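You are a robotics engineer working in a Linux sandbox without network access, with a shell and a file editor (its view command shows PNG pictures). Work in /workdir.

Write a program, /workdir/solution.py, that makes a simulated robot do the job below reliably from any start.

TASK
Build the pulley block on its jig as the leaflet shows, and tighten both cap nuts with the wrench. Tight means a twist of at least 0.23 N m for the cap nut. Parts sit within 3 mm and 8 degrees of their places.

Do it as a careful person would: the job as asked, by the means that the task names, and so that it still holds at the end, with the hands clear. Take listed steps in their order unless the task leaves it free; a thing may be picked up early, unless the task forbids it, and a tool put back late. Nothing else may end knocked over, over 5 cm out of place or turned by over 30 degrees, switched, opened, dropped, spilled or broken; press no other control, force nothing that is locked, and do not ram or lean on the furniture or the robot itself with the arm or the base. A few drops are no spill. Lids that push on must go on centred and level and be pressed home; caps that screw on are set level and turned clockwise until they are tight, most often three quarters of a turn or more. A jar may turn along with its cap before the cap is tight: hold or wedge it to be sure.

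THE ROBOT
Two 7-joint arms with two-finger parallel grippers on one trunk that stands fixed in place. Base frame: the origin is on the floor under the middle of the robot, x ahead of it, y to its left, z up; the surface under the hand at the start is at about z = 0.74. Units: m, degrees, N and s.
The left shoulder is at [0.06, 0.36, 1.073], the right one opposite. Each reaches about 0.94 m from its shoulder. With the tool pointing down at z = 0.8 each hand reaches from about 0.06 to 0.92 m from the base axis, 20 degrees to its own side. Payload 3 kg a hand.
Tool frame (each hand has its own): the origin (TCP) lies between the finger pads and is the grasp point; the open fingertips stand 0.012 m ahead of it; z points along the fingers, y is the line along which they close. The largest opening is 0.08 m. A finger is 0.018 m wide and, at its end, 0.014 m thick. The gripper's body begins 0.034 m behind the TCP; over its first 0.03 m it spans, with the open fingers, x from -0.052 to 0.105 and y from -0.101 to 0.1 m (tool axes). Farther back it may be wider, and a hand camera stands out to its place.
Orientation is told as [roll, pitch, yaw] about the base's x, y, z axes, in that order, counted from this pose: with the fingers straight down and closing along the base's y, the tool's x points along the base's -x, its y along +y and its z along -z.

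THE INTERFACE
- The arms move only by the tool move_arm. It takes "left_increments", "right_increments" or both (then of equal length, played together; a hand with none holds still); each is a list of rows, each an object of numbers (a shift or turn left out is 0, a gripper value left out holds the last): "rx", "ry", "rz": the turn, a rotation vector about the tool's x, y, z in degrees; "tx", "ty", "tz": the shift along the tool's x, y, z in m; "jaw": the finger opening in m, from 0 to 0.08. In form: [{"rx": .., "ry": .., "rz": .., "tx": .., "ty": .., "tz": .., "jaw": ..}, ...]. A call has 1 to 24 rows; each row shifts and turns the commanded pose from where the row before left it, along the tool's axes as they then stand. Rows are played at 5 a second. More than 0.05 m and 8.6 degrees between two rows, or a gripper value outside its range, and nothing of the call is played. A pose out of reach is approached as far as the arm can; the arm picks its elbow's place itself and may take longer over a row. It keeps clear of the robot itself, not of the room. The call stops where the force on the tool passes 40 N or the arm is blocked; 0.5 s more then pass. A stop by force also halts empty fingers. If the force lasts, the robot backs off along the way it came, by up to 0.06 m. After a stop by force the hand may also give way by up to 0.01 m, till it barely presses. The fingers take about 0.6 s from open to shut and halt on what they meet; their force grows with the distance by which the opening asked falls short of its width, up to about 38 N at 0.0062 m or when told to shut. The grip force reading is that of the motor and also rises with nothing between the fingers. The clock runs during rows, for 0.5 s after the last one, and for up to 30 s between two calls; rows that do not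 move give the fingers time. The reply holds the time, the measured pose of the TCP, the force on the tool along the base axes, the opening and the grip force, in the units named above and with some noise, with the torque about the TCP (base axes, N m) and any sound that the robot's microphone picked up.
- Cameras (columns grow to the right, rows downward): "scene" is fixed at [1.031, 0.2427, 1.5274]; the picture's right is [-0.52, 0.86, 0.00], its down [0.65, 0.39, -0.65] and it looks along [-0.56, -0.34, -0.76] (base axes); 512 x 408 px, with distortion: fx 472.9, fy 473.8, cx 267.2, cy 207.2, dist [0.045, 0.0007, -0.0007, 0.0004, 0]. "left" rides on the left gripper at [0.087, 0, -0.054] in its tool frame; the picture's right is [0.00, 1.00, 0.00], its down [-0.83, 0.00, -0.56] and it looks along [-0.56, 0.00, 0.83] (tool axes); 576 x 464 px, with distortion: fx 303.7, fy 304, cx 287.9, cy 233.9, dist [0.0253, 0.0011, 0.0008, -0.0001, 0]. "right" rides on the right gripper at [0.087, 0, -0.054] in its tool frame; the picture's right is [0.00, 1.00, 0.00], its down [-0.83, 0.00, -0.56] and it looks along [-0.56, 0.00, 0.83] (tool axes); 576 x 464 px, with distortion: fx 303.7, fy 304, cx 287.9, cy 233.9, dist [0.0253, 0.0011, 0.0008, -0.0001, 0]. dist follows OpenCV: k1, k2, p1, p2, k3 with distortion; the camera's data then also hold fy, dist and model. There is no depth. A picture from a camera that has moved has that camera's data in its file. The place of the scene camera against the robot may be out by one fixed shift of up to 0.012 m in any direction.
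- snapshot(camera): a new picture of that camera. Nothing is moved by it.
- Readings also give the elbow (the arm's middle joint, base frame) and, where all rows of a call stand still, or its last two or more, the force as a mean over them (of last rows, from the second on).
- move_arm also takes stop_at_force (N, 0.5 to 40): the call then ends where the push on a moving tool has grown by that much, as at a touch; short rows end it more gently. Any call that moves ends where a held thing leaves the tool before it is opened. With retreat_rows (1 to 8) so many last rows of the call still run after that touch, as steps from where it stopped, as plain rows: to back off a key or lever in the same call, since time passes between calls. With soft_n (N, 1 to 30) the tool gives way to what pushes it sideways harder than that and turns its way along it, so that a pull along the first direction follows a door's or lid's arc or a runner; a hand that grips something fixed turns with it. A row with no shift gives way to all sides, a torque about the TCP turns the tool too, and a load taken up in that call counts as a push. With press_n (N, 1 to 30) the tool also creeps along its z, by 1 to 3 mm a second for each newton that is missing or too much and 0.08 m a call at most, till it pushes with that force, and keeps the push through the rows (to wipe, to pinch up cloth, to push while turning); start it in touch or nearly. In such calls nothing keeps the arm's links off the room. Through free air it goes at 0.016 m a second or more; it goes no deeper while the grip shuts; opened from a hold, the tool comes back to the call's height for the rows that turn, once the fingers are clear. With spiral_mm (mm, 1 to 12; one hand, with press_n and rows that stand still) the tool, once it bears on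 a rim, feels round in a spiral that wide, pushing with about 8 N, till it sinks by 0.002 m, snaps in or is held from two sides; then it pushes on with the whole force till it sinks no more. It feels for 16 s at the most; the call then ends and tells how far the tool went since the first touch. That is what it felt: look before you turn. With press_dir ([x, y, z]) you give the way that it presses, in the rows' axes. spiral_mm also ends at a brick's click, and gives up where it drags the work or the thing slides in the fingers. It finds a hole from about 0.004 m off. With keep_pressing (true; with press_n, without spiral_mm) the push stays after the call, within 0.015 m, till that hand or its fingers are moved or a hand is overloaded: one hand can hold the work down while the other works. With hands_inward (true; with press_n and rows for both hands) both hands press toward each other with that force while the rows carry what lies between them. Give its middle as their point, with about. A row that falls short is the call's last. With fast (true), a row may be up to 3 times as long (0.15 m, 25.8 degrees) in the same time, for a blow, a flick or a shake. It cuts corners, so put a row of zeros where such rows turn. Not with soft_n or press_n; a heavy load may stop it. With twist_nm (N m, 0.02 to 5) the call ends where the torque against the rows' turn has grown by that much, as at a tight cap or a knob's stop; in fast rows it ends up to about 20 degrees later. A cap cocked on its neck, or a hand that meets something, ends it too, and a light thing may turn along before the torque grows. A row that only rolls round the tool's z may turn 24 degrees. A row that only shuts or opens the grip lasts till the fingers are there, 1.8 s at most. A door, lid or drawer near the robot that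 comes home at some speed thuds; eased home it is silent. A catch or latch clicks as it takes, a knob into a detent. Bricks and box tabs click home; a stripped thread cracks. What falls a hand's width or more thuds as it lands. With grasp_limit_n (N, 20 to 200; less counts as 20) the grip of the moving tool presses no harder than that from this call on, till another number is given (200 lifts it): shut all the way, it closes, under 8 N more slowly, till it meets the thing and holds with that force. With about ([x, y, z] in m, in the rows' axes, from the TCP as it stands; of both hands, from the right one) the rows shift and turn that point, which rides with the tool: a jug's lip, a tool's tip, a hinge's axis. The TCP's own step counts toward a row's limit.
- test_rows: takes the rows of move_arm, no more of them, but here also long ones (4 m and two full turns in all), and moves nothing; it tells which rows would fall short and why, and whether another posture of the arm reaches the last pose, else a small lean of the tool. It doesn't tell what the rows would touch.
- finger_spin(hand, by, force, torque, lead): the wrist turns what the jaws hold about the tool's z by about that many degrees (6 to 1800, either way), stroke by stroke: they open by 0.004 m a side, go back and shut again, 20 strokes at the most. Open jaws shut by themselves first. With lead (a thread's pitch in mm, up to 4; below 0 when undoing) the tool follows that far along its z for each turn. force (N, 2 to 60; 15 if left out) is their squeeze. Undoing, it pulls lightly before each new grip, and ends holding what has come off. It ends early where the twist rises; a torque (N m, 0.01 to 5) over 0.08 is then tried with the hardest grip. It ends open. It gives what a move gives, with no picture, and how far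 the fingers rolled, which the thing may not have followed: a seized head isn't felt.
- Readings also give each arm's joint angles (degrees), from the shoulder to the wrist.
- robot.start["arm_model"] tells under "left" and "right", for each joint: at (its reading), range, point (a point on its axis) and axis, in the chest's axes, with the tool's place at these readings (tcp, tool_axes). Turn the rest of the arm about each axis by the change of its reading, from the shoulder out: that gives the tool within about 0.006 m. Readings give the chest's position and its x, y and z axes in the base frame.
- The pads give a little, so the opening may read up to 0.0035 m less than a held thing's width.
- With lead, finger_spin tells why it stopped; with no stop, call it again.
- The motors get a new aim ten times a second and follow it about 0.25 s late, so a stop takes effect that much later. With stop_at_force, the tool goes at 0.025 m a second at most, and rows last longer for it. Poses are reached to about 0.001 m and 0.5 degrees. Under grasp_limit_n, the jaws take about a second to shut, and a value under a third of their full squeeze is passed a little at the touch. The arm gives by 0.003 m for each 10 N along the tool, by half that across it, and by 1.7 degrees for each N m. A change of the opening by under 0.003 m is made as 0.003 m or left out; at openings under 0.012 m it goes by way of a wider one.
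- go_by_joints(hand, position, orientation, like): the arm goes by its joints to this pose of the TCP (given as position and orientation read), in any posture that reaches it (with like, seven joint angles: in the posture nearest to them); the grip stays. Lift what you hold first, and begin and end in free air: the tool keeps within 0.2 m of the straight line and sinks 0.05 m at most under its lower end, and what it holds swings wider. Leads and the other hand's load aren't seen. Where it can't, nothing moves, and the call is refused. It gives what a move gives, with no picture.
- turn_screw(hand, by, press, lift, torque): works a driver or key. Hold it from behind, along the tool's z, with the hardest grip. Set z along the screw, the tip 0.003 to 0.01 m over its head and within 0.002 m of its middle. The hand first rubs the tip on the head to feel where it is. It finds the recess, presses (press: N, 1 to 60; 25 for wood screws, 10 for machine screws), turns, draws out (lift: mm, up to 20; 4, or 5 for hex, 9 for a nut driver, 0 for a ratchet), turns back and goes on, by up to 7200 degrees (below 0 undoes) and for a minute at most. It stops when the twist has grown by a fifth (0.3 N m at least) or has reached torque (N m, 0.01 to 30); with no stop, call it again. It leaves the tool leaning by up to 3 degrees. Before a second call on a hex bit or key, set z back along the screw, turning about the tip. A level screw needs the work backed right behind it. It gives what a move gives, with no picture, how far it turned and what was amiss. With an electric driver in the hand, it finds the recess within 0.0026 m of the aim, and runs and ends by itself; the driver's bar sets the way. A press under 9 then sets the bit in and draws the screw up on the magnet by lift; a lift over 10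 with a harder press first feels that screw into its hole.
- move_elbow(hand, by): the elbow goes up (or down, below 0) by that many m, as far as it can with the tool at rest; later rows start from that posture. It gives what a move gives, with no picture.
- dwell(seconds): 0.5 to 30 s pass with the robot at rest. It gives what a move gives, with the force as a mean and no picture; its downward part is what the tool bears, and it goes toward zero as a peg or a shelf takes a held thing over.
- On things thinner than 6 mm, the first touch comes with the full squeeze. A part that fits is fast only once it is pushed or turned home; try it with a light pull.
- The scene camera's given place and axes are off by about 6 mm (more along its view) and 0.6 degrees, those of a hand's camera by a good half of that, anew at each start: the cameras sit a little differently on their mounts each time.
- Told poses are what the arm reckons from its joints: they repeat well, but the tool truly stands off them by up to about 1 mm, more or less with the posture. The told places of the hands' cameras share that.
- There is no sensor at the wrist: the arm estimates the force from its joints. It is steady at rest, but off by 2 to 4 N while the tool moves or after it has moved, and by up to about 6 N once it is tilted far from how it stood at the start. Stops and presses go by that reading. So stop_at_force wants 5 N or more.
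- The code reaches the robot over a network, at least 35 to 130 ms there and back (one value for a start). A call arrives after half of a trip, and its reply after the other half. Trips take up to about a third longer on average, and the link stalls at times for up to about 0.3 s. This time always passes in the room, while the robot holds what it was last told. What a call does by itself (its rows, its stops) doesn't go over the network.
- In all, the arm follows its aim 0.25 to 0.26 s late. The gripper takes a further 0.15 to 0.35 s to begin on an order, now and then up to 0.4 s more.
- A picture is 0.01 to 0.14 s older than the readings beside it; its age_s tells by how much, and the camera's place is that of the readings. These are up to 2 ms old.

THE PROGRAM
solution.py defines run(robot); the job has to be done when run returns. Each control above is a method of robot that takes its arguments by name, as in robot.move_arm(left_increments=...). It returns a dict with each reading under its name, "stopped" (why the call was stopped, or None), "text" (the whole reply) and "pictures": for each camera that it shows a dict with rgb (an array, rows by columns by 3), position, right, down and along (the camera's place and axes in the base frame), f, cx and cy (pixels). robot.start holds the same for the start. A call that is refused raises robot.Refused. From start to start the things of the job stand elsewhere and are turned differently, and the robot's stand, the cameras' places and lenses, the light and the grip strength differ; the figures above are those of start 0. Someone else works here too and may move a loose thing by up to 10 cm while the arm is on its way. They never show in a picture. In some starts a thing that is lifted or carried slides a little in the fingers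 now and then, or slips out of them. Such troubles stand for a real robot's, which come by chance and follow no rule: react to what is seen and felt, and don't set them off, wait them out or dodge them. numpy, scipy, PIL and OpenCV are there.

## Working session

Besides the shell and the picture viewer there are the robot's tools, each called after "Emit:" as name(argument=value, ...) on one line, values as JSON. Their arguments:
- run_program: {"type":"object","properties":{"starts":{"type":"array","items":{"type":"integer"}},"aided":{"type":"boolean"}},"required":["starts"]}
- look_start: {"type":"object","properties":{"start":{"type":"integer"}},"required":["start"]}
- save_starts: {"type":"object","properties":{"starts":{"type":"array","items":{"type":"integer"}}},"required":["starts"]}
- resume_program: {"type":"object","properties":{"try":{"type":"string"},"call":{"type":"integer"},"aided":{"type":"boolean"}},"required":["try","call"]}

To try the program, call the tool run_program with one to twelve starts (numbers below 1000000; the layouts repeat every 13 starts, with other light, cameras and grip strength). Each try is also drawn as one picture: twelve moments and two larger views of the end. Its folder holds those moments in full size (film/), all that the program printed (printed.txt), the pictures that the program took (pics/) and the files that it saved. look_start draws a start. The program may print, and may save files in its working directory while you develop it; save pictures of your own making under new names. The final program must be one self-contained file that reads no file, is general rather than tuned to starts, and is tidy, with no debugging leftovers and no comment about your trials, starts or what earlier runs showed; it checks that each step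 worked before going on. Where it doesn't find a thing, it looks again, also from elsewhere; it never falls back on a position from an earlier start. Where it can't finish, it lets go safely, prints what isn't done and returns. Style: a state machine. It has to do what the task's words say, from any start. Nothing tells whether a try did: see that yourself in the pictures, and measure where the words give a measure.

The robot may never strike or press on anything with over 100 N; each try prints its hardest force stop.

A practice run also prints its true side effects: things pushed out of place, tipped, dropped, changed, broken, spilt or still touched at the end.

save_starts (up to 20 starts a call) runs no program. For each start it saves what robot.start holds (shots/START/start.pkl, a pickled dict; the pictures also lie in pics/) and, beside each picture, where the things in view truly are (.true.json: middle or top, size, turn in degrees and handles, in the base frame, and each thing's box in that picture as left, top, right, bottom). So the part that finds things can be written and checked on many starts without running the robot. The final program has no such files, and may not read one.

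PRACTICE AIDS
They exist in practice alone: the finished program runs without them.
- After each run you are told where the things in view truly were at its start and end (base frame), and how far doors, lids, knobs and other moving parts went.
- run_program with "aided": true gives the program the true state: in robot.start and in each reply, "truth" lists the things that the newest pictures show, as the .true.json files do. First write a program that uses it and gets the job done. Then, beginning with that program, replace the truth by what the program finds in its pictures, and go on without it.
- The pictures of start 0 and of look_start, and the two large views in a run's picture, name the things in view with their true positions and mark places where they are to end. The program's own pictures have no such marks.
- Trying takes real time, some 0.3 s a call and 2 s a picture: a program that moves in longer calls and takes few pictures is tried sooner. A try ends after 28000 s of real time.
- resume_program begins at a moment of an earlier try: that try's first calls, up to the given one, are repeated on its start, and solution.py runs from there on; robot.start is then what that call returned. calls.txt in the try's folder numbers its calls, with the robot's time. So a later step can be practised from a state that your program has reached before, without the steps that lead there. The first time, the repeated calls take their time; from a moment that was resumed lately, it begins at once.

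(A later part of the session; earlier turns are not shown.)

```bash
cd /workdir; cat src/d_finding.py src/f_bench.py
```

```text
# ---------------------------------------------------------------------------
# Finding things on the table
# ---------------------------------------------------------------------------

AREA = np.array([[0.1, -0.7], [1.25, 0.6]])     # the corners of the region that is mapped
MOSAIC_CELL = 2 * MM
SMALL = 25 * MM         # a small part extends less than this from its middle


def round_kernel(across):
    return cv2.getStructuringElement(cv2.MORPH_ELLIPSE, (across, across))


def value_at(grid, points, cell=MOSAIC_CELL):
    """What a map holds under these points."""
    cells = ((points[..., :2] - AREA[0].astype(np.float32)) / cell + 0.5).astype(np.int32)
    return grid[np.clip(cells[..., 1], 0, grid.shape[0] - 1),
                np.clip(cells[..., 0], 0, grid.shape[1] - 1)]


def depth_in(mask):
    """A map of how far a mask extends around each of its cells."""
    return cv2.distanceTransform(np.uint8(mask), cv2.DIST_L2, 5) * MOSAIC_CELL


def in_frame(frame, grid):
    """The x and y of a level grid's cells in another frame."""
    x, y = np.moveaxis((grid - frame[:2, 3]) @ frame[:2, :2], -1, 0)
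    return x, y


class Mosaic:
    """Several views laid over each other, as a map of the table."""

    GRID = np.float32(np.dstack(np.meshgrid(*(np.arange(*ends, MOSAIC_CELL) for ends in AREA.T))))

    def __init__(self, views, screens=()):
        self.views, self.screens, self.layouts = views, [], {}
        self.clear = [np.float32(~view.silhouette(view.fingers())) for view in views]
        self.cover(screens)

    def cover(self, bodies):
        """Leaves out what these bodies hide."""
        self.screens += bodies
        for view, clear in zip(self.views, self.clear):
            clear[view.silhouette(bodies)] = 0

    def layout(self, level):
        """For each view, where it shows the cells at this level, and how much it counts."""
        if level not in self.layouts:
            points = np.dstack([self.GRID, np.full_like(self.GRID[..., 0], TABLE + level)])
            self.layouts[level] = []
            for view in self.views:
                seen = apply(inverse(view.camera).astype(np.float32), points)
                pixels = view.pixels(seen).astype(np.float32)
                self.layouts[level].append((pixels, view.inside(pixels) / np.sum(seen ** 2, -1) ** 2))
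        return self.layouts[level]

    def map(self, colour, level, unseen=0.0):
        total, weights = 1e-3 * unseen, 1e-3
        for view, clear, (pixels, weight) in zip(self.views, self.clear, self.layout(level)):
            weight = weight * sample(clear, pixels)
            total, weights = total + weight * sample(view.colours[colour], pixels), weights + weight
        return total / weights

    def bare(self, places, level):
        """For places at a level: whether any view sees past them to the wood."""
        points = np.concatenate([places, np.full_like(places[..., :1], TABLE + level)], -1)
        past = False
        for view, clear in zip(self.views, self.clear):
            pixels = view.project(points)
            wood = cv2.erode(view.colours["wood"] * clear, np.ones((3, 3)))
            past = past | (view.inside(pixels) & (sample(wood, pixels) > 0.7))
        return past

    def matches(self, shape, rest, colour, level, yaws, allowed=1.0, least=0.3, most=6, alone=False):
        """The likeliest poses (and their scores) of a shape of one colour that rests so.

        The shape has to stand out from what is around it; if it is alone, that is wood.
        """
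        inner = self.map(colour, level)
        maps = inner, 1 - self.map("wood", level, unseen=1.0) if alone else inner
        stencils = footprint(shape, rest)
        half = len(stencils[0]) // 2
        best, best_yaw = np.zeros((2, *inner.shape))
        for yaw in yaws:
            turning = cv2.getRotationMatrix2D((half, half), -float(yaw), 1)
            inside, around = (cv2.filter2D(layer, -1, cv2.warpAffine(stencil, turning, stencil.shape))
                              for layer, stencil in zip(maps, stencils))
            score = (inside - around) * allowed
            best_yaw[score > best] = yaw
            best = np.maximum(best, score)
        found = []
        while len(found) < most and best.max() > least:
            cell = np.unravel_index(best.argmax(), best.shape)
            pose = shift(*self.GRID[cell], TABLE) @ turn(z=best_yaw[cell]) @ rest
            found.append((pose, float(best[cell])))
            cv2.circle(best, (int(cell[1]), int(cell[0])), max(int(half * 0.8), 7), 0, -1)
        return found

    def views_of(self, shape, pose, count=3):
        """The nearest views that show most of a shape."""
        points = apply(pose, shape.hull[::len(shape.hull) // 40 + 1])
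        merits = []
        for view, clear in zip(self.views, self.clear):
            pixels = view.project(points)
            shown = np.mean(view.inside(pixels) * sample(clear, pixels))
            merits.append(shown ** 3 / np.linalg.norm(view.camera[:3, 3] - points.mean(0)))
        order = np.argsort(merits)[::-1][:count]
        return [self.views[k] for k in order if merits[k] >= 0.4 * merits[order[0]]]


def footprint(shape, rest):
    """Two stencils: what a resting shape covers, and a band around that."""
    points = apply(rest, shape.hull)
    half = int(np.linalg.norm(points[:, :2], axis=1).max() / MOSAIC_CELL) + 6
    x, y = np.meshgrid(*[np.arange(-half, half + 1) * MOSAIC_CELL] * 2)
    gaps = np.min([shape.distance(apply(inverse(rest), np.dstack([x, y, np.full_like(x, z)])))
                   for z in np.linspace(points[:, 2].min(), points[:, 2].max(), 9)[1:-1]], axis=0)
    return [np.float32(mask / mask.sum()) for mask in (gaps < 0, (gaps > 3 * MM) & (gaps < 9 * MM))]


def level_search(reach, angle):
    return [reach, reach, 0, 0, 0, angle]


def about_middle(shape, pose, yaw):
    """The pose turned about the vertical through the shape's middle."""
    middle = apply(pose, np.mean(shape.bounds, axis=0))
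    return shift(*middle) @ turn(z=yaw) @ shift(*-middle) @ pose


def labels_in_front(views, jig):
    """The jig's pose, or the one half a turn from it: whichever puts the labels where they show."""
    spots = np.array([[side * x, y, 8.5] for side in (-1, 1) for x in range(16, 57, 4)
                      for y in (-41, -38, -35)]) * MM

    def whiteness(pose):
        return sum(sample(view.colours["pale"] * view.smooth[..., 2] ** 2,
                          view.project(apply(pose, spots))).mean() for view in views)

    return max((jig, jig @ turn(z=180)), key=whiteness)


def find_jig(views):
    """The jig's pose, roughly: a yellow plate with a base, labels and studs. Or None."""
    found = []
    for view in views:
        for seed, _ in Mosaic([view]).matches(PLATE, EYE, "yellow", 24 * MM, range(0, 180, 8),
                                              least=0.2, most=3):
            pose, share = locate([view], JIG, seed, level_search(9 * MM, 8), level_search(3 * MM, 3))
            found.append((labels_in_front([view], pose), share))
    pose, share = max(found, key=lambda entry: entry[1], default=(None, 0))
    return pose if share > 0.58 else None


def find_leaflet(mosaic, jig):
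    """The pose of the leaflet, a pale sheet whose foot runs behind the jig. Or None."""
    x, y = in_frame(jig, mosaic.GRID)
    behind = (np.hypot(x, y) < 0.27) & (y > 0.03)
    yaws = heading(jig[:, 0]) + np.arange(-40, 41, 2)
    for seed, _ in mosaic.matches(LEAFLET_FOOT, EYE, "grey", 6 * MM, yaws, behind, 0.15, most=1):
        return locate(mosaic.views, LEAFLET, seed, [0, 8 * MM, 0, 0, 0, 1.5], level_search(4 * MM, 1),
                      seed[:3, :3], mosaic.screens)[0]
    return None


def calibrate(views, jig):
    """Finds how the camera sits on the hand, and the jig, from views of the jig and the fingers.

    Returns the mount, the jig's pose and the share of the edges that were found.
    """
    marks = [finger_marks(view.opening) for view in views]
    shifts = steps_as_poses(grid_of([7 * MM, 7 * MM, 15 * MM, 0, 0, 0], [0.8 * MM] * 2 + [MM] * 4))
    scores = 0
    for view, mark in zip(views, marks):
        view.camera = view.tool @ CAMERA_MOUNT
        scores = scores + scan(view, mark, view.camera @ shifts @ inverse(CAMERA_MOUNT))
    mount = CAMERA_MOUNT @ inverse(shifts[np.argmax(scores)])
    for view in views:
        view.camera = view.tool @ mount
    jig = locate(views[:2], JIG, jig, level_search(40 * MM, 4), level_search(3 * MM, 3))[0]
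    jig = labels_in_front(views, jig)

    def arrange(values):
        cameras = [view.tool @ nudged(mount, values[:6]) for view in views]
        return ([(view, camera, JIG, nudged(jig, values[6:12]), view.fingers())
                 for view, camera in zip(views, cameras)]
                + [(view, camera, mark, view.tool @ shift(*values[12:]), ())
                   for view, camera, mark in zip(views, cameras, marks)])

    values, share = fit(arrange, [2 * MM] * 3 + [0.5] * 3 + level_search(2 * MM, 2) + [0.5 * MM] * 3)
    return nudged(mount, values[:6]), nudged(jig, values[6:12]), share


def find_table(mosaic, jig):
    """A mask of the table top: it ends where the wood ends, in front of the jig and to its sides."""
    x, y = in_frame(jig, mosaic.GRID)
    wood = mosaic.map("wood", 0.0, unseen=-1.0)

    def up_to_edge(along, band):
        counted = band & (wood > -0.01) & (along > 0)
        bins = np.rint(along[counted] / (4 * MM)).astype(int)
        shares = np.r_[np.bincount(bins, wood[counted]) / (np.bincount(bins) + 1e-6), np.zeros(45)]
        ahead = np.lib.stride_tricks.sliding_window_view(shares[30:], 14).max(1)
        return along < (28 + np.argmax(ahead < 0.55)) * 4 * MM

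    front = up_to_edge(-y, abs(x) < 0.3)
    return front & up_to_edge(x, front & (y < 0.05)) & up_to_edge(-x, front & (y < 0.05))


def refine(views, kind, pose, screens, reach, angle):
    """Fits a part that rests near this pose. Returns its pose and the share of its edges found."""
    turns = 0 if kind.period == 0 and tilt_of(pose) < 45 else 1
    pose, share = locate(views, kind.shape, pose, level_search(reach, angle * turns),
                         [3 * MM, 3 * MM, *kind.play, 4 * turns],
                         turn(z=heading(pose[:, 0]))[:3, :3], screens)
    return shift(z=max(TABLE - apply(pose, kind.shape.hull)[:, 2].min(), 0)) @ pose, share


def colouring(views, kind, pose, screens):
    """How much of a part's outline its colour fills, and how much wood is around it, at best."""
    shares = [(0.0, 0.0)]
    for view in views:
        free = ~view.silhouette([*screens, *view.fingers()])
        inner, near, far = (view.silhouette([(kind.shape, pose)], grow) for grow in (0, 3, 7))
        if (inner & free).any() and (far & ~near & free).any():
            shares.append((view.colours[kind.colour][inner & free].mean(),
                           view.colours["wood"][far & ~near & free].mean()))
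    return np.max(shares, axis=0)


def best_fit(views, kind, pose, screens, reach):
    """Like refine(), for a part of which only the outline is known so far."""
    yaws = range(0, 360, 30) if kind is nut else (0, 180) if kind is wrench else (0,)
    starts = [shift(z=rise) @ about_middle(kind.shape, pose, yaw)
              for yaw in yaws for rise in (0, *kind.rises)]
    angle = 15 if kind.reach < SMALL else 5
    return max((refine(views, kind, start, screens, reach, angle) for start in starts),
               key=lambda entry: entry[1])


def sightings(mosaic, kind, allowed, count, least):
    """The parts of a kind that the mosaic shows, the clearest first.

    At least this share of the edges has to show, and more where there isn't wood all around.
    """
    found = []
    for rest in kind.centred_rests:
        yaws = np.arange(0, 360 if kind.period == 360 else 180,
                         min(np.degrees(6 * MM / kind.reach), 30)) if kind.shows_yaw(rest) else [0]
        for seed, score in mosaic.matches(kind.shape, rest, kind.colour, kind.level, yaws, allowed, 0.22,
                                          count + (3 if kind.reach < SMALL else 1), alone=True):
            views = mosaic.views_of(kind.shape, seed)
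            pose, share = best_fit(views, kind, seed, mosaic.screens, 9 * MM)
            fill, wood = colouring(views, kind, pose, mosaic.screens)
            part = Part(kind, pose)
            foot = np.array([[*part.middle[:2], TABLE + 3 * MM]])
            has_room = all(shape.distance(apply(inverse(at), foot)) > -MM for shape, at in mosaic.screens)
            if (share > least + max(0.95 - wood, 0) / 2 and fill > 0.3 and has_room
                    and value_at(allowed, part.middle)):
                found.append((1.5 * share + score / 2 + wood, part))
    return [part for _, part in sorted(found, key=lambda entry: -entry[0])]


def find_parts(mosaic, kinds, allowed):
    """Looks for one part for each of these kinds, and covers in the mosaic those it finds."""
    parts = []
    for kind in filter(kinds.count, KINDS):
        if kind.reach < SMALL:
            bulky = np.uint8(mosaic.map("wood", 8 * MM, unseen=1.0) < 0.5)
            allowed = allowed & (cv2.dilate(cv2.erode(bulky, np.ones((17, 17))), np.ones((21, 21))) == 0)
        chosen = []
        for part in sightings(mosaic, kind, allowed, kinds.count(kind), kind.far_share):
            if all(np.linalg.norm(part.middle - other.middle) > 0.018 for other in parts + chosen):
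                chosen.append(part)
        chosen = chosen[:kinds.count(kind)]
        mosaic.cover([part.body for part in chosen])
        parts += chosen
    return parts


def strange_heights(mosaic, allowed, unknown=False):
    """A map of the heights of what the mosaic shows and has not covered.

    What the views cannot see over, and ground that is unknown, is taken to slope up like a leaflet.
    """
    strange = allowed & (mosaic.map("wood", 0.0, unseen=1.0) < 0.4) & ~mosaic.bare(mosaic.GRID, 0.0)
    strange = cv2.morphologyEx(np.uint8(strange), cv2.MORPH_OPEN, round_kernel(5)) > 0
    heights = np.zeros(strange.shape, np.float32)
    for level in np.arange(6, 61, 6) * MM:
        heights[strange] = level
        strange[strange] = ~mosaic.bare(mosaic.GRID[strange], level)
    return np.maximum(cv2.dilate(heights, round_kernel(3)),
                      np.minimum(LEAFLET_SLOPE * depth_in(strange | unknown), LEAFLET_TOP))


def leaflet_heights(leaflet, margin, mosaic=None):
    """A map of the leaflet's slope. It goes on to both sides, except where the table is bare."""
    x, y = in_frame(leaflet, Mosaic.GRID)
    heights = (y > -margin) * np.minimum(6 * MM + LEAFLET_SLOPE * (y + margin), LEAFLET_TOP)
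    if mosaic is not None:
        columns = np.arange(-0.7, 0.7, MOSAIC_CELL)
        strip = np.dstack(np.meshgrid(columns, np.arange(0, 0.05, MOSAIC_CELL)))
        bare = mosaic.bare(strip @ leaflet[:2, :2].T + leaflet[:2, 3], 0.0).mean(0) > 0.8
        heights *= np.interp(x, columns, ~ndimage.binary_erosion(bare, iterations=2)) > 0
< truncated lines 309-322 >
...lace.
    """
    shape, expected, axes = kind.shape, view.tool @ inverse(hold), view.tool[:3, :3]
    search, spread = (([0] * 6, [0.1 * MM, 0.3 * MM, 0.3 * MM, 0.5, 0.5, 1]) if kind.reach < SMALL
                      else ([0, MM, 0, 0, 0, 1.5], [1.5 * MM, 0.3 * MM, MM, 1.5, 1.5, 1]))
    pose, share = locate([view], shape, expected, search, spread, axes, screens, liking=0.05)
    slipped, better = locate([view], shape, expected, [12 * MM, 0, 12 * MM, 0, 18, 0],
                             [2 * MM, 0.3 * MM, 2 * MM, 3, 3, 3], axes, screens, liking=0.05)
    moved = view.project(apply(slipped, shape.hull)) - view.project(apply(pose, shape.hull))
    fills = [colouring([view], kind, guess, ())[0] for guess in (pose, slipped)]
    if better > share + 0.06 and np.linalg.norm(moved, axis=1).mean() > 2.5 and fills[1] > fills[0] - 0.1:
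        pose, share = slipped, better
    return inverse(pose) @ view.tool, share


def find_pivoted(view, kind, hold, screens):
    """Like find_in_hand(), for the wrench on a nut: there it can only pivot between the pads."""
    expected = view.tool @ inverse(hold)
    pads = apply(expected, [apply(hold, BITE * UP)[0], 0, 0])
    pose, share = locate([view], kind.shape, expected, [0, 0, 0, 0, 10, 2],
                         [0.5 * MM, 0.3 * MM, 0.1 * MM, 1, 2, 1], view.tool[:3, :3], screens, 0.05, pads)
    return inverse(pose) @ view.tool, share


def find_on_stud(views, kind, seat, screens):
    """A part that sits on its stud at or above its seat: its pose, and the share of edges found."""
    half = max(TABLE + STUD_TOP - seat[2, 3], 0) / 2
    midway, turns = shift(z=half) @ seat, {0: 0, 60: 30, 180: 0, 360: 10}[kind.period]
    return max((locate(views, kind.shape, midway @ turn(z=yaw), [0, 0, half + 2 * MM, 0, 0, turns],
                       [0.7 * MM, 0.7 * MM, 2 * MM, 1.5, 1.5, 3 * bool(kind.period)], screens=screens,
                       pivot=apply(midway, kind.centre * UP))
                for yaw in (range(-90, 91, 15) if kind is hook else [0])), key=lambda entry: entry[1])


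def find_through_ring(view, pose, wrench_pose):
    """The pose of a nut that sits on its stud at any yaw, from a look through the wrench's ring."""
    return locate([view], NUT, pose, [MM, MM, 0, 0, 0, 30], [MM, MM, 0.2 * MM, 0, 0, 3],
                  screens=[(WRENCH, wrench_pose)], liking=0.1)[0]


# ---------------------------------------------------------------------------
# Finding a part that has fallen, and may lie anyhow
# ---------------------------------------------------------------------------

# The rounds of the search: blur (pixels), poses that are kept, variants of each, their scatter (mm)
ROUNDS = ((5, 3000, 8, 6), (5, 1500, 12, 5), (4, 700, 20, 4), (3, 300, 30, 3), (3, 150, 50, 3),
          (2, 80, 60, 2), (2, 40, 100, 1.5), (1, 20, 100, 1), (1, 1, 1, 0))


def new_edges(view, known):
    """For each pixel the doubled direction of its edge, except where a known body has an edge."""
    xx, xy, yy = np.moveaxis(view.contrast, -1, 0)
    field = np.dstack([yy - xx, -2 * xy])
    field /= np.linalg.norm(field, axis=-1, keepdims=True) + (4 * view.grain) ** 2
    field[view.silhouette(view.fingers())] = 0
    for body in known:
        _, pixels, normals = visible_edges(view, *body, [other for other in known if other is not body])
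        along = normals[:, ::-1] * [3, -3]
        strokes = np.rint(np.stack([pixels - along, pixels + along], 1)).astype(np.int32)
        cv2.polylines(field, strokes, False, (0, 0), 3)
    return field


class Likeness:
    """Tells for many poses at once how much the views look as if a part lay there."""

    SIDES = unit(CHANCE.normal(size=(300, 3)))

    def __init__(self, views, kind, known, ground):
        self.views, self.kind = views, kind
        self.relief, self.support = Relief(ground, known), Relief(ground.clip(max=RAIL_HEIGHT), known)
        self.fields = [new_edges(view, known) for view in views]
        self.outlines = np.float32([self.outline(kind.centre + 0.2 * side) for side in self.SIDES])
        self.inner = np.float32(kind.shape.filling(24))
        areas = np.sqrt(np.sum(self.SIDES @ np.linalg.inv(np.cov(self.inner.T)) * self.SIDES, 1))
        self.trust = ramp(areas / areas.max(), 0.05, 0.4)   # seen edge on, a flat part fits any line

    def outline(self, eye, count=48):
        """Edge points that show from there, and for each a second one along its edge."""
        points, ways = self.kind.shape.edges(eye)
        shown = np.flatnonzero(~hidden(points, eye, [(self.kind.shape, EYE)]))
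        shown = shown[np.arange(count) * len(shown) // count]
        return points[shown], points[shown] + ways[shown] * MM

    def rate(self, poses, blur):
        points = apply(np.float32(poses), self.inner)
        edges = colour = weights = 0
        for view, field in zip(self.views, self.fields):
            seen = np.float32(inverse(view.camera) @ poses)
            inner = apply(seen, self.inner)
            sides = np.argmin(np.einsum("nji,nj->ni", seen[:, :3, :3], inner.mean(1)) @ self.SIDES.T, 1)
            first, second = (view.pixels(apply(seen, self.outlines[sides, k])) for k in (0, 1))
            x, y = np.moveaxis(unit(second - first), -1, 0)
            a, b = np.moveaxis(sample(cv2.GaussianBlur(field, (0, 0), blur), first), -1, 0)
            aligned = (a * (x * x - y * y) + 2 * b * x * y) * view.inside(first)
            pixels = view.pixels(inner)
            coloured = sample(view.colours[self.kind.colour], pixels) * view.inside(pixels)
            weight = 0.5 + self.relief.in_sight(points[:, ::4], view.camera[:3, 3]).mean(1) / 2
            edges += self.trust[sides] * aligned.mean(1)
            colour += weight * coloured.mean(1)
            weights += weight
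        lies_on_top = (np.mean(ramp(self.relief.under(points), 4 * MM, MM), 1)
                       * ramp(self.support.under(points).max(1), -14 * MM, -6 * MM))
        return edges * colour * lies_on_top / weights ** 2


def find_fallen(views, kind, place, scatter, known, ground):
    """A part that lies anyhow on the ground or on known bodies, about so far from a place. Or None."""
    count = 60000
    likeness, middle = Likeness(views, kind, known, ground), shift(*kind.centre)
    moves, yaws = np.zeros((2, count, 6))
    moves[:, :2] = CHANCE.normal(place[:2], scatter, (count, 2))
    moves[:, 3:5] = CHANCE.normal(0, CHANCE.choice([0, 10, 30], (count, 1)), (count, 2))
    yaws[:, 5] = CHANCE.uniform(0, 360, count)
    poses = steps_as_poses(moves) @ steps_as_poses(yaws) @ CHANCE.choice(kind.centred_rests, count)
    poses[:, 2, 3] += likeness.relief.lift(poses, CHANCE.choice(kind.shape.hull, 60))
    for blur, kept, variants, stray in ROUNDS:
        scores = np.concatenate([likeness.rate(some, blur)
                                 for some in np.array_split(poses, len(poses) // 5000 + 1)])
        best = np.arange(0, len(poses), len(poses) // count) + scores.reshape(count, -1).argmax(1)
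        poses, count = poses[best[np.argsort(-scores[best])[:kept]]].repeat(variants, 0), kept
        sizes = np.outer(np.arange(len(poses)) % variants / variants * stray * MM,
                         np.repeat([1, np.degrees(1 / kind.reach)], 3))
        poses = poses @ middle @ steps_as_poses(CHANCE.normal(0, sizes)) @ inverse(middle)
    pose, share = locate(views, kind.shape, poses[0], [0] * 6, [2 * MM] * 3 + [5] * 3, screens=known)
    return Part(kind, pose, fallen=True) if share + 2 * scores.max() > kind.share + 0.38 else None


# ---------------------------------------------------------------------------
# What stands where
# ---------------------------------------------------------------------------

class Relief:
    """The heights of everything on the table, except what only begins above a given height."""

    def __init__(self, ground, bodies, up_to=np.inf):
        ground = ground.repeat(round(MOSAIC_CELL / MM), 0).repeat(round(MOSAIC_CELL / MM), 1)
        heights = np.zeros_like(ground)
        solids = [apply(pose, corners) for shape, pose in bodies for corners in shape.corners]
        solids = [points for points in solids if points[:, 2].min() < up_to]
        for points in sorted(solids, key=lambda points: points[:, 2].max()):
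            outline = cv2.convexHull(np.rint((points[:, :2] - AREA[0]) / MM).astype(np.int32))
            cv2.fillConvexPoly(heights, outline, float(points[:, 2].max() - TABLE))
        heights = np.maximum(heights, ground)
        self.tight, self.roomy = (
            TABLE + cv2.dilate(heights + (heights > 0) * np.float32(over), round_kernel(across))
            for over, across in ((1 * MM, 3), (6 * MM, 15)))

    def is_free(self):
        """A map, in the cells of a mosaic, of where nothing stands."""
        return self.tight[::2, ::2] < TABLE + MM

    def under(self, points, roomy=False):
        """How far each point lies under the top of what stands there."""
        return value_at(self.roomy if roomy else self.tight, points, MM) - points[..., 2]

    def in_sight(self, points, eye, beyond=10 * MM):
        """Whether the view from each point to an eye above is free, from so far off the point on."""
        way = unit(np.float32(eye) - points)
        return np.all([self.under(points + way * (beyond + k * 12 * MM)) < 0 for k in range(5)], axis=0)

    def lift(self, tools, points, roomy=False):
        """How far each pose has to be raised so that all these points of the hand are clear."""
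        return np.concatenate([
            self.under(apply(some, np.float32(points)), roomy).max(1)
            for some in np.array_split(np.float32(tools), len(tools) // 200 + 1)]).astype(float)


class Bench:
    """What is known of the table: the jig, the parts, and the heights of all else."""

    def __init__(self, jig, leaflet):
        self.jig, self.leaflet = jig, leaflet
        self.ground = np.maximum(leaflet_heights(leaflet, 50 * MM), board_heights(jig))
        self.fixed = np.full_like(self.ground, np.inf)      # the heights that every survey showed
        self.top = self.rails = self.bare = np.zeros(self.ground.shape, bool)
        self.loose, self.mounted = [], []

    def move_jig(self, jig):
        for part in self.mounted:
            part.pose = jig @ inverse(self.jig) @ part.pose
        self.jig = jig

    def remove(self, part):
        self.loose = [other for other in self.loose if other is not part]
        self.mounted = [other for other in self.mounted if other is not part]

    def with_mounted(self, parts):
        """The bench as it will be once these parts are on the jig."""
        later = copy.copy(self)
        later.mounted = self.mounted + parts
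        return later

    def assembly(self, without=None):
        return [(JIG, self.jig), (BOLTS, self.jig),
                *(part.body for part in self.mounted if part is not without)]

    def bodies(self, without=None):
        return self.assembly(without) + [part.body for part in self.loose if part is not without]

    def relief(self, without=None):
        return Relief(self.ground, self.bodies(without))

    def update(self, views, kinds, allowed):
        """Maps the table anew from these views, looking for one more part of each kind listed."""
        mosaic = Mosaic(views, self.bodies())
        leaflet = find_leaflet(mosaic, self.jig)
        self.leaflet = self.leaflet if leaflet is None else leaflet
        self.top = find_table(mosaic, self.jig)
        in_front = in_frame(self.leaflet, mosaic.GRID)[1] < 0
        was_bare = depth_in(self.fixed == 0) > 6 * MM
        self.loose += find_parts(mosaic, kinds, self.top & (in_front | was_bare) & allowed)
        slope, fringe = (leaflet_heights(self.leaflet, margin, mosaic) * ~was_bare
                         for margin in (2 * MM, 6 * MM))
        unseen = sum(weight for _, weight in mosaic.layout(0.0)) == 0
        strange = strange_heights(mosaic, self.top & (fringe == 0), unseen & ~was_bare & (slope == 0)
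                                  & (in_frame(self.jig, mosaic.GRID)[1] > 0.1))
        self.ground = np.max([slope, strange, board_heights(self.jig)], axis=0)
        self.fixed = np.minimum(self.fixed, self.ground)
        self.rails = mosaic.map("light wood", RAIL_HEIGHT)
        self.top &= ~unseen
        hiding_rails = Relief(0 * slope, [part.body for part in self.loose if part.kind.rises])
        self.bare = self.top & (cv2.blur(self.rails, (3, 3)) < 0.3) & hiding_rails.is_free()

    def update_around(self, part, views):
        """Corrects the heights around a part from views of it."""
        distance = np.linalg.norm(Mosaic.GRID - part.middle[:2], axis=-1)
        allowed = self.top & (in_frame(self.leaflet, Mosaic.GRID)[1] < -6 * MM)
        heights = strange_heights(Mosaic(views, self.bodies()), allowed & (distance < 0.1))
        heights = np.where(self.ground > 0, np.minimum(self.ground, heights), heights)
        self.ground = np.where(allowed & (distance < 0.06), heights, self.ground)

    def find_fallen(self, views, part, scatter):
        """A part that lies anyhow, about so far from where it was known to be. Or None."""
        return find_fallen(views, part.kind, part.middle, scatter, self.bodies(without=part), self.fixed)

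    def find_again(self, views, part):
        """A part as close views show it, near where it was known to be. Or None."""
        near = np.linalg.norm(Mosaic.GRID - part.middle[:2], axis=-1) < 0.045
        mosaic = Mosaic(views, self.bodies(without=part))
        resting = next(iter(sightings(mosaic, part.kind, near, 1, part.kind.share)), None)
        askew = self.find_fallen(views, part, 5 * MM) if part.fallen else None
        if resting and askew and abs(resting.box - askew.box).max() < 3 * MM:
            return resting
        return askew or resting

    def free_poses(self, kind, hold, arms):
        """Some of the poses in which a held part can lie on bare wood, mostly on handy spots."""
        alike = twins(kind.period) if kind.period else kind.twins
        rests = [max(rest @ alike, key=lambda pose: tilt_of(pose @ hold)) for rest in kind.centred_rests]
        room = depth_in(self.bare & self.relief().is_free())
        spots = Mosaic.GRID[::10, ::10][room[::10, ::10] > 0.025]
        stretch = np.max([arm.chain.stretch(spots) for arm in arms], axis=0)
        costs = (np.linalg.norm(spots - self.jig[:2, 3], axis=1) + 2 * np.maximum(stretch - 0.72, 0)
                 - 5 * np.minimum(value_at(room, spots), 0.06))
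        lying = np.concatenate([turn(z=yaw) @ rests for yaw in ALL_ROUND])
        outlines = apply(lying, kind.shape.hull[::5])[..., :2]
        fits = np.ravel([value_at(room, outlines + spot).min(1) > 0.016 for spot in spots])
        poses = np.array([shift(*spot, TABLE) @ lying for spot in spots]).reshape(-1, 4, 4)
        order = np.argsort(costs.repeat(len(lying)) + CHANCE.uniform(0, 0.3, len(poses)))
        return poses[order[fits[order] > 0][:500]]
```

```bash
cd /workdir; sed -n 1,330p src/h_job.py
```

```text
# ---------------------------------------------------------------------------
# The job, as a state machine
# ---------------------------------------------------------------------------

class State(Enum):
    PREPARE = auto()    # find the jig, and how the cameras sit on the hands
    SURVEY = auto()     # map the table and find the parts
    SEARCH = auto()     # look for a part that has fallen
    CHOOSE = auto()     # decide which part comes next
    PLAN = auto()       # decide how to take it
    INSPECT = auto()    # look at it closely
    DRAG = auto()       # draw it out of a place where it cannot be gripped
    PICK = auto()
    CARRY = auto()      # decide where it can go with the grip as it is
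    STAGE = auto()      # lay it on bare wood, to take it anew
    MOUNT = auto()      # put it on its stud
    CHECK = auto()      # see that it sits there
    ALIGN = auto()      # swing the hook back if something has turned it, before the nut clamps it
    SPIN = auto()       # run a nut down with the fingers
    FIT = auto()        # put the wrench on a nut
    TIGHTEN = auto()
    LIFT_OFF = auto()   # take the wrench off the nut
    PUT_BACK = auto()   # lay the wrench where it was
    RECOVER = auto()    # get clear after a move that was hindered
    FINISH = auto()


@dataclass(frozen=True)
class Step:
    text: str
    kind: Kind
    state: State        # what is done once the part is in the hand
    stud: int = 0       # -1: the stud for the sheaves, 1: the one for the hook, 0: both
    height: float = 0   # of the part's underside above the table
    leeway: float = 0   # how far above that it may be let go, to slide down the stud or the sleeve


STEPS = (
    Step("the sleeve on its stud", sleeve, State.MOUNT, -1, 23.5 * MM, 28 * MM),
    Step("the first sheave on the sleeve", sheave, State.MOUNT, -1, 23.5 * MM, 28 * MM),
    Step("the disc on the sleeve", disc, State.MOUNT, -1, 40.5 * MM, 11.5 * MM),
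    Step("the second sheave on the sleeve", sheave, State.MOUNT, -1, 43.5 * MM, 8.5 * MM),
    Step("the first collar on its stud", collar, State.MOUNT, 1, 23.5 * MM, 35 * MM),
    Step("the hook on its stud", hook, State.MOUNT, 1, 35.5 * MM, 16.5 * MM),
    Step("the second collar on its stud", collar, State.MOUNT, 1, 48.5 * MM, 15 * MM),
    Step("the cheek plate on both studs", plate, State.MOUNT, 0, 61 * MM, 4 * MM),
    Step("the hook in line with the block", hook_by_bow, State.ALIGN, 1, 35.5 * MM),
    Step("a cap nut over the sheaves", nut, State.MOUNT, -1, 64.5 * MM, MM),
    Step("a cap nut over the hook", nut, State.MOUNT, 1, 64.5 * MM, MM),
    Step("tightening the nut over the hook", wrench, State.FIT, 1, 72.5 * MM, 0.5 * MM),
    Step("tightening the nut over the sheaves", wrench, State.FIT, -1, 72.5 * MM, 0.5 * MM),
    Step("the wrench back in its place", wrench, State.PUT_BACK, leeway=3 * MM))

THREAD = 9 * MM         # a nut that is not yet screwed on stands this much over its seat
TORQUE = 0.7            # N m: well over what is asked, as the reading is coarse
ASKEW = 4               # degrees: so far the hook may be out of line
SWING = 48              # degrees: the longest stroke of the wrench
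MOST_TRIES = {State.CHOOSE: 60, State.PLAN: 60, State.CARRY: 60, State.LIFT_OFF: 60,
              State.INSPECT: 30, State.FIT: 30}     # within one step; 14 for the other states
SURVEY_SPOTS = ([(x, -0.02) for x in (0.3, 0.12, -0.06, -0.24)]
                + [(x, -0.19) for x in (-0.24, -0.06, 0.12, 0.3)])      # in the jig's frame


def rocking(start, end, reach, angle, rows=20):
    """Small poses that go from one height to another, swaying to all sides and turning to and fro.

    The wrench's ring has hardly any play: moved straight, it catches on a nut and jams there.
    """
    return [shift(z=height) @ turn(z=30 * (row // 2)) @ shift(reach * (-1) ** row)
            @ turn(z=angle * np.sin(0.9 * row) - 30 * (row // 2))
            for row, height in enumerate(np.linspace(start, end, rows))] + [shift(z=end)]


class Job:
    """Each state has a method of its name, which does the work and returns the next state."""

    def __init__(self, robot):
        self.robot = robot
        self.troubles = Hindered, robot.Refused, ValueError, cv2.error
        readings = dict(robot.start)
        self.arms = [Arm(robot, side, readings) for side in ("left", "right")]
        self.arm = self.bench = None    # the arm that is at work; the other one waits at home
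        self.state, self.steps, self.tries = State.PREPARE, list(STEPS), Counter()
        self.part = self.way = None     # the part that is dealt with, and how it is taken
        self.end = None                 # how it is set down
        self.hold = None                # the tool's pose in that part's frame, while it is held
        self.inspected = self.clearing = self.tight = False
        self.surveys = 0
        self.balks = 0                  # how often in a row the hand did not get hold of the part
        self.hindered = None            # the state that could not go on
        self.handled = []               # the parts that a hand has been at, where they were last
        self.dismissed = []             # the places of false sightings
        self.failed = []                # the tool's poses in which this step did not work
        self.drags = []                 # from where, and by how much, parts were to be drawn
        self.nuts, self.wrench_home = {}, None

    def run(self):
        while self.state is not State.FINISH and self.tries[self.state] < MOST_TRIES.get(self.state, 14):
            self.tries[self.state] += 1
            try:
                self.state = getattr(self, self.state.name.lower())()
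            except self.troubles as trouble:
                print(f"{self.steps[0].text}: {trouble}")
                self.hindered, self.state = self.state, State.RECOVER
        self.finish()

    # -- helpers --------------------------------------------------------------

    def use(self, arm):
        if self.arm not in (None, arm):
            self.arm.travel(self.arm.home, self.bench.relief())
        if self.arm is not arm:
            arm.swing_elbow(-ASIDE, arm.home[2, 3])     # so that it comes up as the arm reaches out
        self.arm = arm
        if arm.jig is not None:
            self.bench.move_jig(arm.jig)

    def travel(self, goal, jaw=None):
        load = (np.zeros((0, 3)) if self.hold is None
                else apply(inverse(self.hold), self.part.kind.shape.hull))
        self.arm.travel(goal, self.bench.relief(), load, jaw)

    def look_at(self, point, distance, yaw, pitch, arms=None, jaw=WIDE_OPEN):
        """A view of a point from whichever of the arms gets it best; None if none gets one."""
        relief = self.bench.relief()
        options = [(*viewpoint(arm, point, distance, relief, yaw, pitch), arm) for arm in arms or self.arms]
        tool, cost, arm = min(options, key=lambda entry: entry[1] + 2 * (entry[2] is not self.arm))
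        if not np.isfinite(cost):
            return None
        self.use(arm)
        try:
            self.travel(tool, jaw)
        except FellShort:
            return None
        return arm.look()

    def look_around(self, point, distance, yaws, arms=None):
        views = list(filter(None, (self.look_at(point, distance, yaw, 10, arms) for yaw in yaws)))
        if not views:
            raise Hindered("neither hand gets a view of the part")
        return views

    def missing(self):
        """One kind for each part that is still needed and not known to lie anywhere."""
        due = Counter([step.kind for step in self.steps if step.state is State.MOUNT] + [wrench])
        return list((due - Counter(part.kind for part in self.bench.loose)).elements())

    def lost_part(self):
        """Of the kinds that are missing, the part that a hand was at last. Or None."""
        return next((part for part in reversed(self.handled)
                     if part.kind in self.missing() and part not in self.bench.mounted), None)

    def lose(self):
        """Forgets where the part is, and tells how to look for it."""
        part, self.part = self.part, None
        self.bench.remove(part)
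        near_jig = part is self.lost_part() and apart(part.pose, self.bench.jig) < 0.12
        return State.SEARCH if near_jig else State.SURVEY

    def mistrust(self, tool):
        """The cost of a pose for being like those that did not work."""
        return 3 * sum(is_near(tool, other, 8 * MM, 18) for other in self.failed)

    def seat(self, step):
        return self.bench.jig @ shift(step.stud * STUD_SPAN, 0, step.height)

    def target(self, step):
        if step.state is State.PUT_BACK:
            home = self.part.pose if self.wrench_home is None else self.wrench_home
            return Target(np.array([home @ turn(x=roll) for roll in ROLLS]), step.leeway)
        if step.state is State.FIT:
            ring = shift(*self.seat(step)[:3, 3]) @ turn(z=heading(self.nuts[step.stud].pose[:, 0]))
            handle = WRENCH.hull[WRENCH.hull[:, 0] > 0.025]
            return Target(ring @ wrench.twins, step.leeway, True, SWING, handle)
        seat = shift(z=THREAD * (step.kind is nut)) @ self.seat(step)
        return Target(seat @ step.kind.twins, step.leeway, True)

    def targets(self, step):
        """Where the part of this step is to go, one place after the other."""
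        return [self.target(step) for step in (self.steps if step.kind is wrench else [step])]

    def nearest_seat(self, part):
        return max(self.target(self.steps[0]).poses, key=lambda seat: np.sum((seat * part.pose)[:3, :3]))

    def last_step(self, kind):
        """The last of the steps that mount this kind, and the bench as it will be before it."""
        index = max(k for k, step in enumerate(self.steps) if step.kind is kind)
        return self.steps[index], self.bench.with_mounted(
            [Part(step.kind, self.seat(step)) for step in self.steps[:index]])

    def is_hemmed_in(self, part):
        """Whether the block, as it grows, would make a part hard to take."""
        if part.kind is wrench:
            return False
        later = picks(self.arms, part, self.last_step(part.kind)[1], False)
        if len(later) < 6:
            return True
        return (apart(part.pose, self.bench.jig) < 0.16
                and later[0].cost > picks(self.arms, part, self.bench, False)[0].cost + 1)

    def hover(self, tool, opening):
        """How far above this pose the hand is well clear of the part."""
        return max(self.part.box[1, 2] + 12 * MM - apply(tool, hand_points(opening))[:, 2].min(), 0)

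    def is_holding(self):
        return -self.way.grip.give < self.arm.opening - self.way.grip.width < 2.5 * MM

    def see_hold(self, screens=(), view=None, finder=find_in_hand):
        """Finds how the part lies in the fingers. Returns how far it has moved in them."""
        kind, before = self.part.kind, self.hold
        if not self.is_holding():
            raise Hindered(f"the {kind.name} has left the fingers")
        hold, share = finder(view or self.arm.look(), kind, before, screens)
        if share < 0.25:
            self.way.firm = False
            return np.inf
        self.hold = hold
        return np.linalg.norm(apply(inverse(hold), kind.shape.hull)
                              - apply(inverse(before), kind.shape.hull), axis=1).max()

    def placings(self, target):
        return placings(self.arm, self.hold, self.way.grip, target, self.bench.relief())

    def layings(self, bench):
        """The ways to lay the held part on bare wood, from as low as the hand gets."""
        ends = self.placings(Target(bench.free_poses(self.part.kind, self.hold, self.arms), 30 * MM))
        lowest = min((end.lift for end in ends), default=0)
        return [end for end in ends if end.lift < max(lowest + 3 * MM, 10 * MM)]

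    def let_go(self):
        self.part.pose = self.arm.tool @ inverse(self.hold)
        self.hold = None
        self.arm.set_jaw(self.way.grip.opening)
        self.arm.rise(25 * MM)

    def lay_down(self, pose):
        def above():
            tool = pose @ self.hold
            lift = self.bench.relief().lift(tool[None], hand_points(self.arm.opening))[0]
            return shift(z=max(lift, 0) + 15 * MM) @ tool

        self.travel(above())
        self.see_hold()
        self.arm.settle(above())
        self.arm.feel((pose @ self.hold)[2, 3] - 1.5 * MM)
        self.let_go()
        self.part.pose, self.part.fallen, self.inspected = pose, False, False
        self.bench.loose.append(self.part)

    def step_done(self):
        self.steps.pop(0)
        self.tries.clear()
        self.failed.clear()
        return State.FINISH if not self.steps else State.CHOOSE if self.hold is None else State.CARRY

    # -- states ---------------------------------------------------------------

    def prepare(self):
        for arm in self.arms:
            raised = shift(z=arm.home[2, 3] - arm.tool[2, 3]) @ arm.tool
            arm.follow(paced([arm.tool, raised]))
            arm.follow(paced(arm.route(arm.home)))
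        self.arm = None
        picture = self.robot.snapshot(camera="scene")["pictures"]["scene"]
        views = [View(picture, told_camera(picture))]
        jig = find_jig(views) if self.tries[State.PREPARE] % 2 else None
        if jig is None:
            for arm in self.arms:
                arm.follow(paced(arm.route(shift(0.25, -0.6 * arm.home[1, 3]) @ arm.home @ turn(y=-20))))
                views.append(arm.look())
                arm.follow(paced(arm.route(arm.home)))
            jig = find_jig(views[1:])
        if jig is None:
            return State.PREPARE
        leaflet = find_leaflet(Mosaic(views, [(JIG, jig)]), jig)
        self.bench = Bench(jig, jig @ shift(y=0.1) if leaflet is None else leaflet)
        for arm in self.arms:
            views = [self.look_at(apply(self.bench.jig, 0.03 * UP), 0.19, yaw, 0, [arm], jaw)
                     for yaw, jaw in ((-45, 0.08), (5, 0.055), (55, 0.035), (105, 0.08))]
            views = list(filter(None, views))
            if len(views) >= 3:
                mount, jig, share = calibrate(views, self.bench.jig)
                if share > 0.6:
                    arm.mount, arm.jig, arm.wood = mount, jig, wood_hue(views)
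                    self.use(arm)
        if all(arm.jig is not None for arm in self.arms):
            return State.SURVEY
        if self.tries[State.PREPARE] < 3:
            return State.PREPARE
        self.arms = [arm for arm in self.arms if arm.jig is not None]
        return State.SURVEY if self.arms else State.FINISH

    def survey(self):
        yaw, offset = ((10, 0), (80, 0.06), (-45, -0.06))[self.surveys % 3]
        self.surveys += 1
        bench = self.bench
        views = [self.look_at(apply(bench.jig, [x + offset, y, 0]), 0.27, yaw, 15) for x, y in SURVEY_SPOTS]
        allowed = np.min([arm.chain.stretch(Mosaic.GRID) for arm in self.arms], axis=0) < 0.97
        for place in self.dismissed:
            allowed &= np.linalg.norm(Mosaic.GRID - place[:2], axis=-1) > 0.012
        earlier, bench.loose = bench.loose, [part for part in bench.loose if part.fallen]
        bench.update(list(filter(None, views)), self.missing(), allowed)
        for old in earlier:
            if old.kind in self.missing() and all(apart(old.pose, new.pose) > 0.02 for new in bench.loose):
                bench.loose.append(old)     # overlooked, maybe: a close look will tell
        return State.SEARCH if self.lost_part() and self.tries[State.SEARCH] < 10 else State.CHOOSE

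    def search(self):
        lost, step = self.lost_part(), self.steps[0]
        aside = CHANCE.normal(0, 0.04, 2) * (self.tries[State.SEARCH] > 1)
        guess = Part(lost.kind, shift(*aside, TABLE + 0.03 - lost.middle[2]) @ lost.pose)
        views = self.look_around(guess.middle, 0.19 + 0.5 * lost.kind.reach, (-60, 10, 80, 150))
        part = self.bench.find_fallen(views, guess, 0.06)
        if part is None:
            return State.SURVEY
        self.part = part
        if part.kind is step.kind and step.state is State.MOUNT:
            seat = self.nearest_seat(part)
            if np.linalg.norm(Part(part.kind, seat).middle - part.middle) < 3 * MM:
                return self.leave_on(seat)
        self.bench.loose.append(part)
        return State.CHOOSE

    def choose(self):
        self.part = None
        if self.steps[0].state is State.ALIGN:
            return State.ALIGN
        parts = sorted((part for part in self.bench.loose if part.kind is self.steps[0].kind),
```

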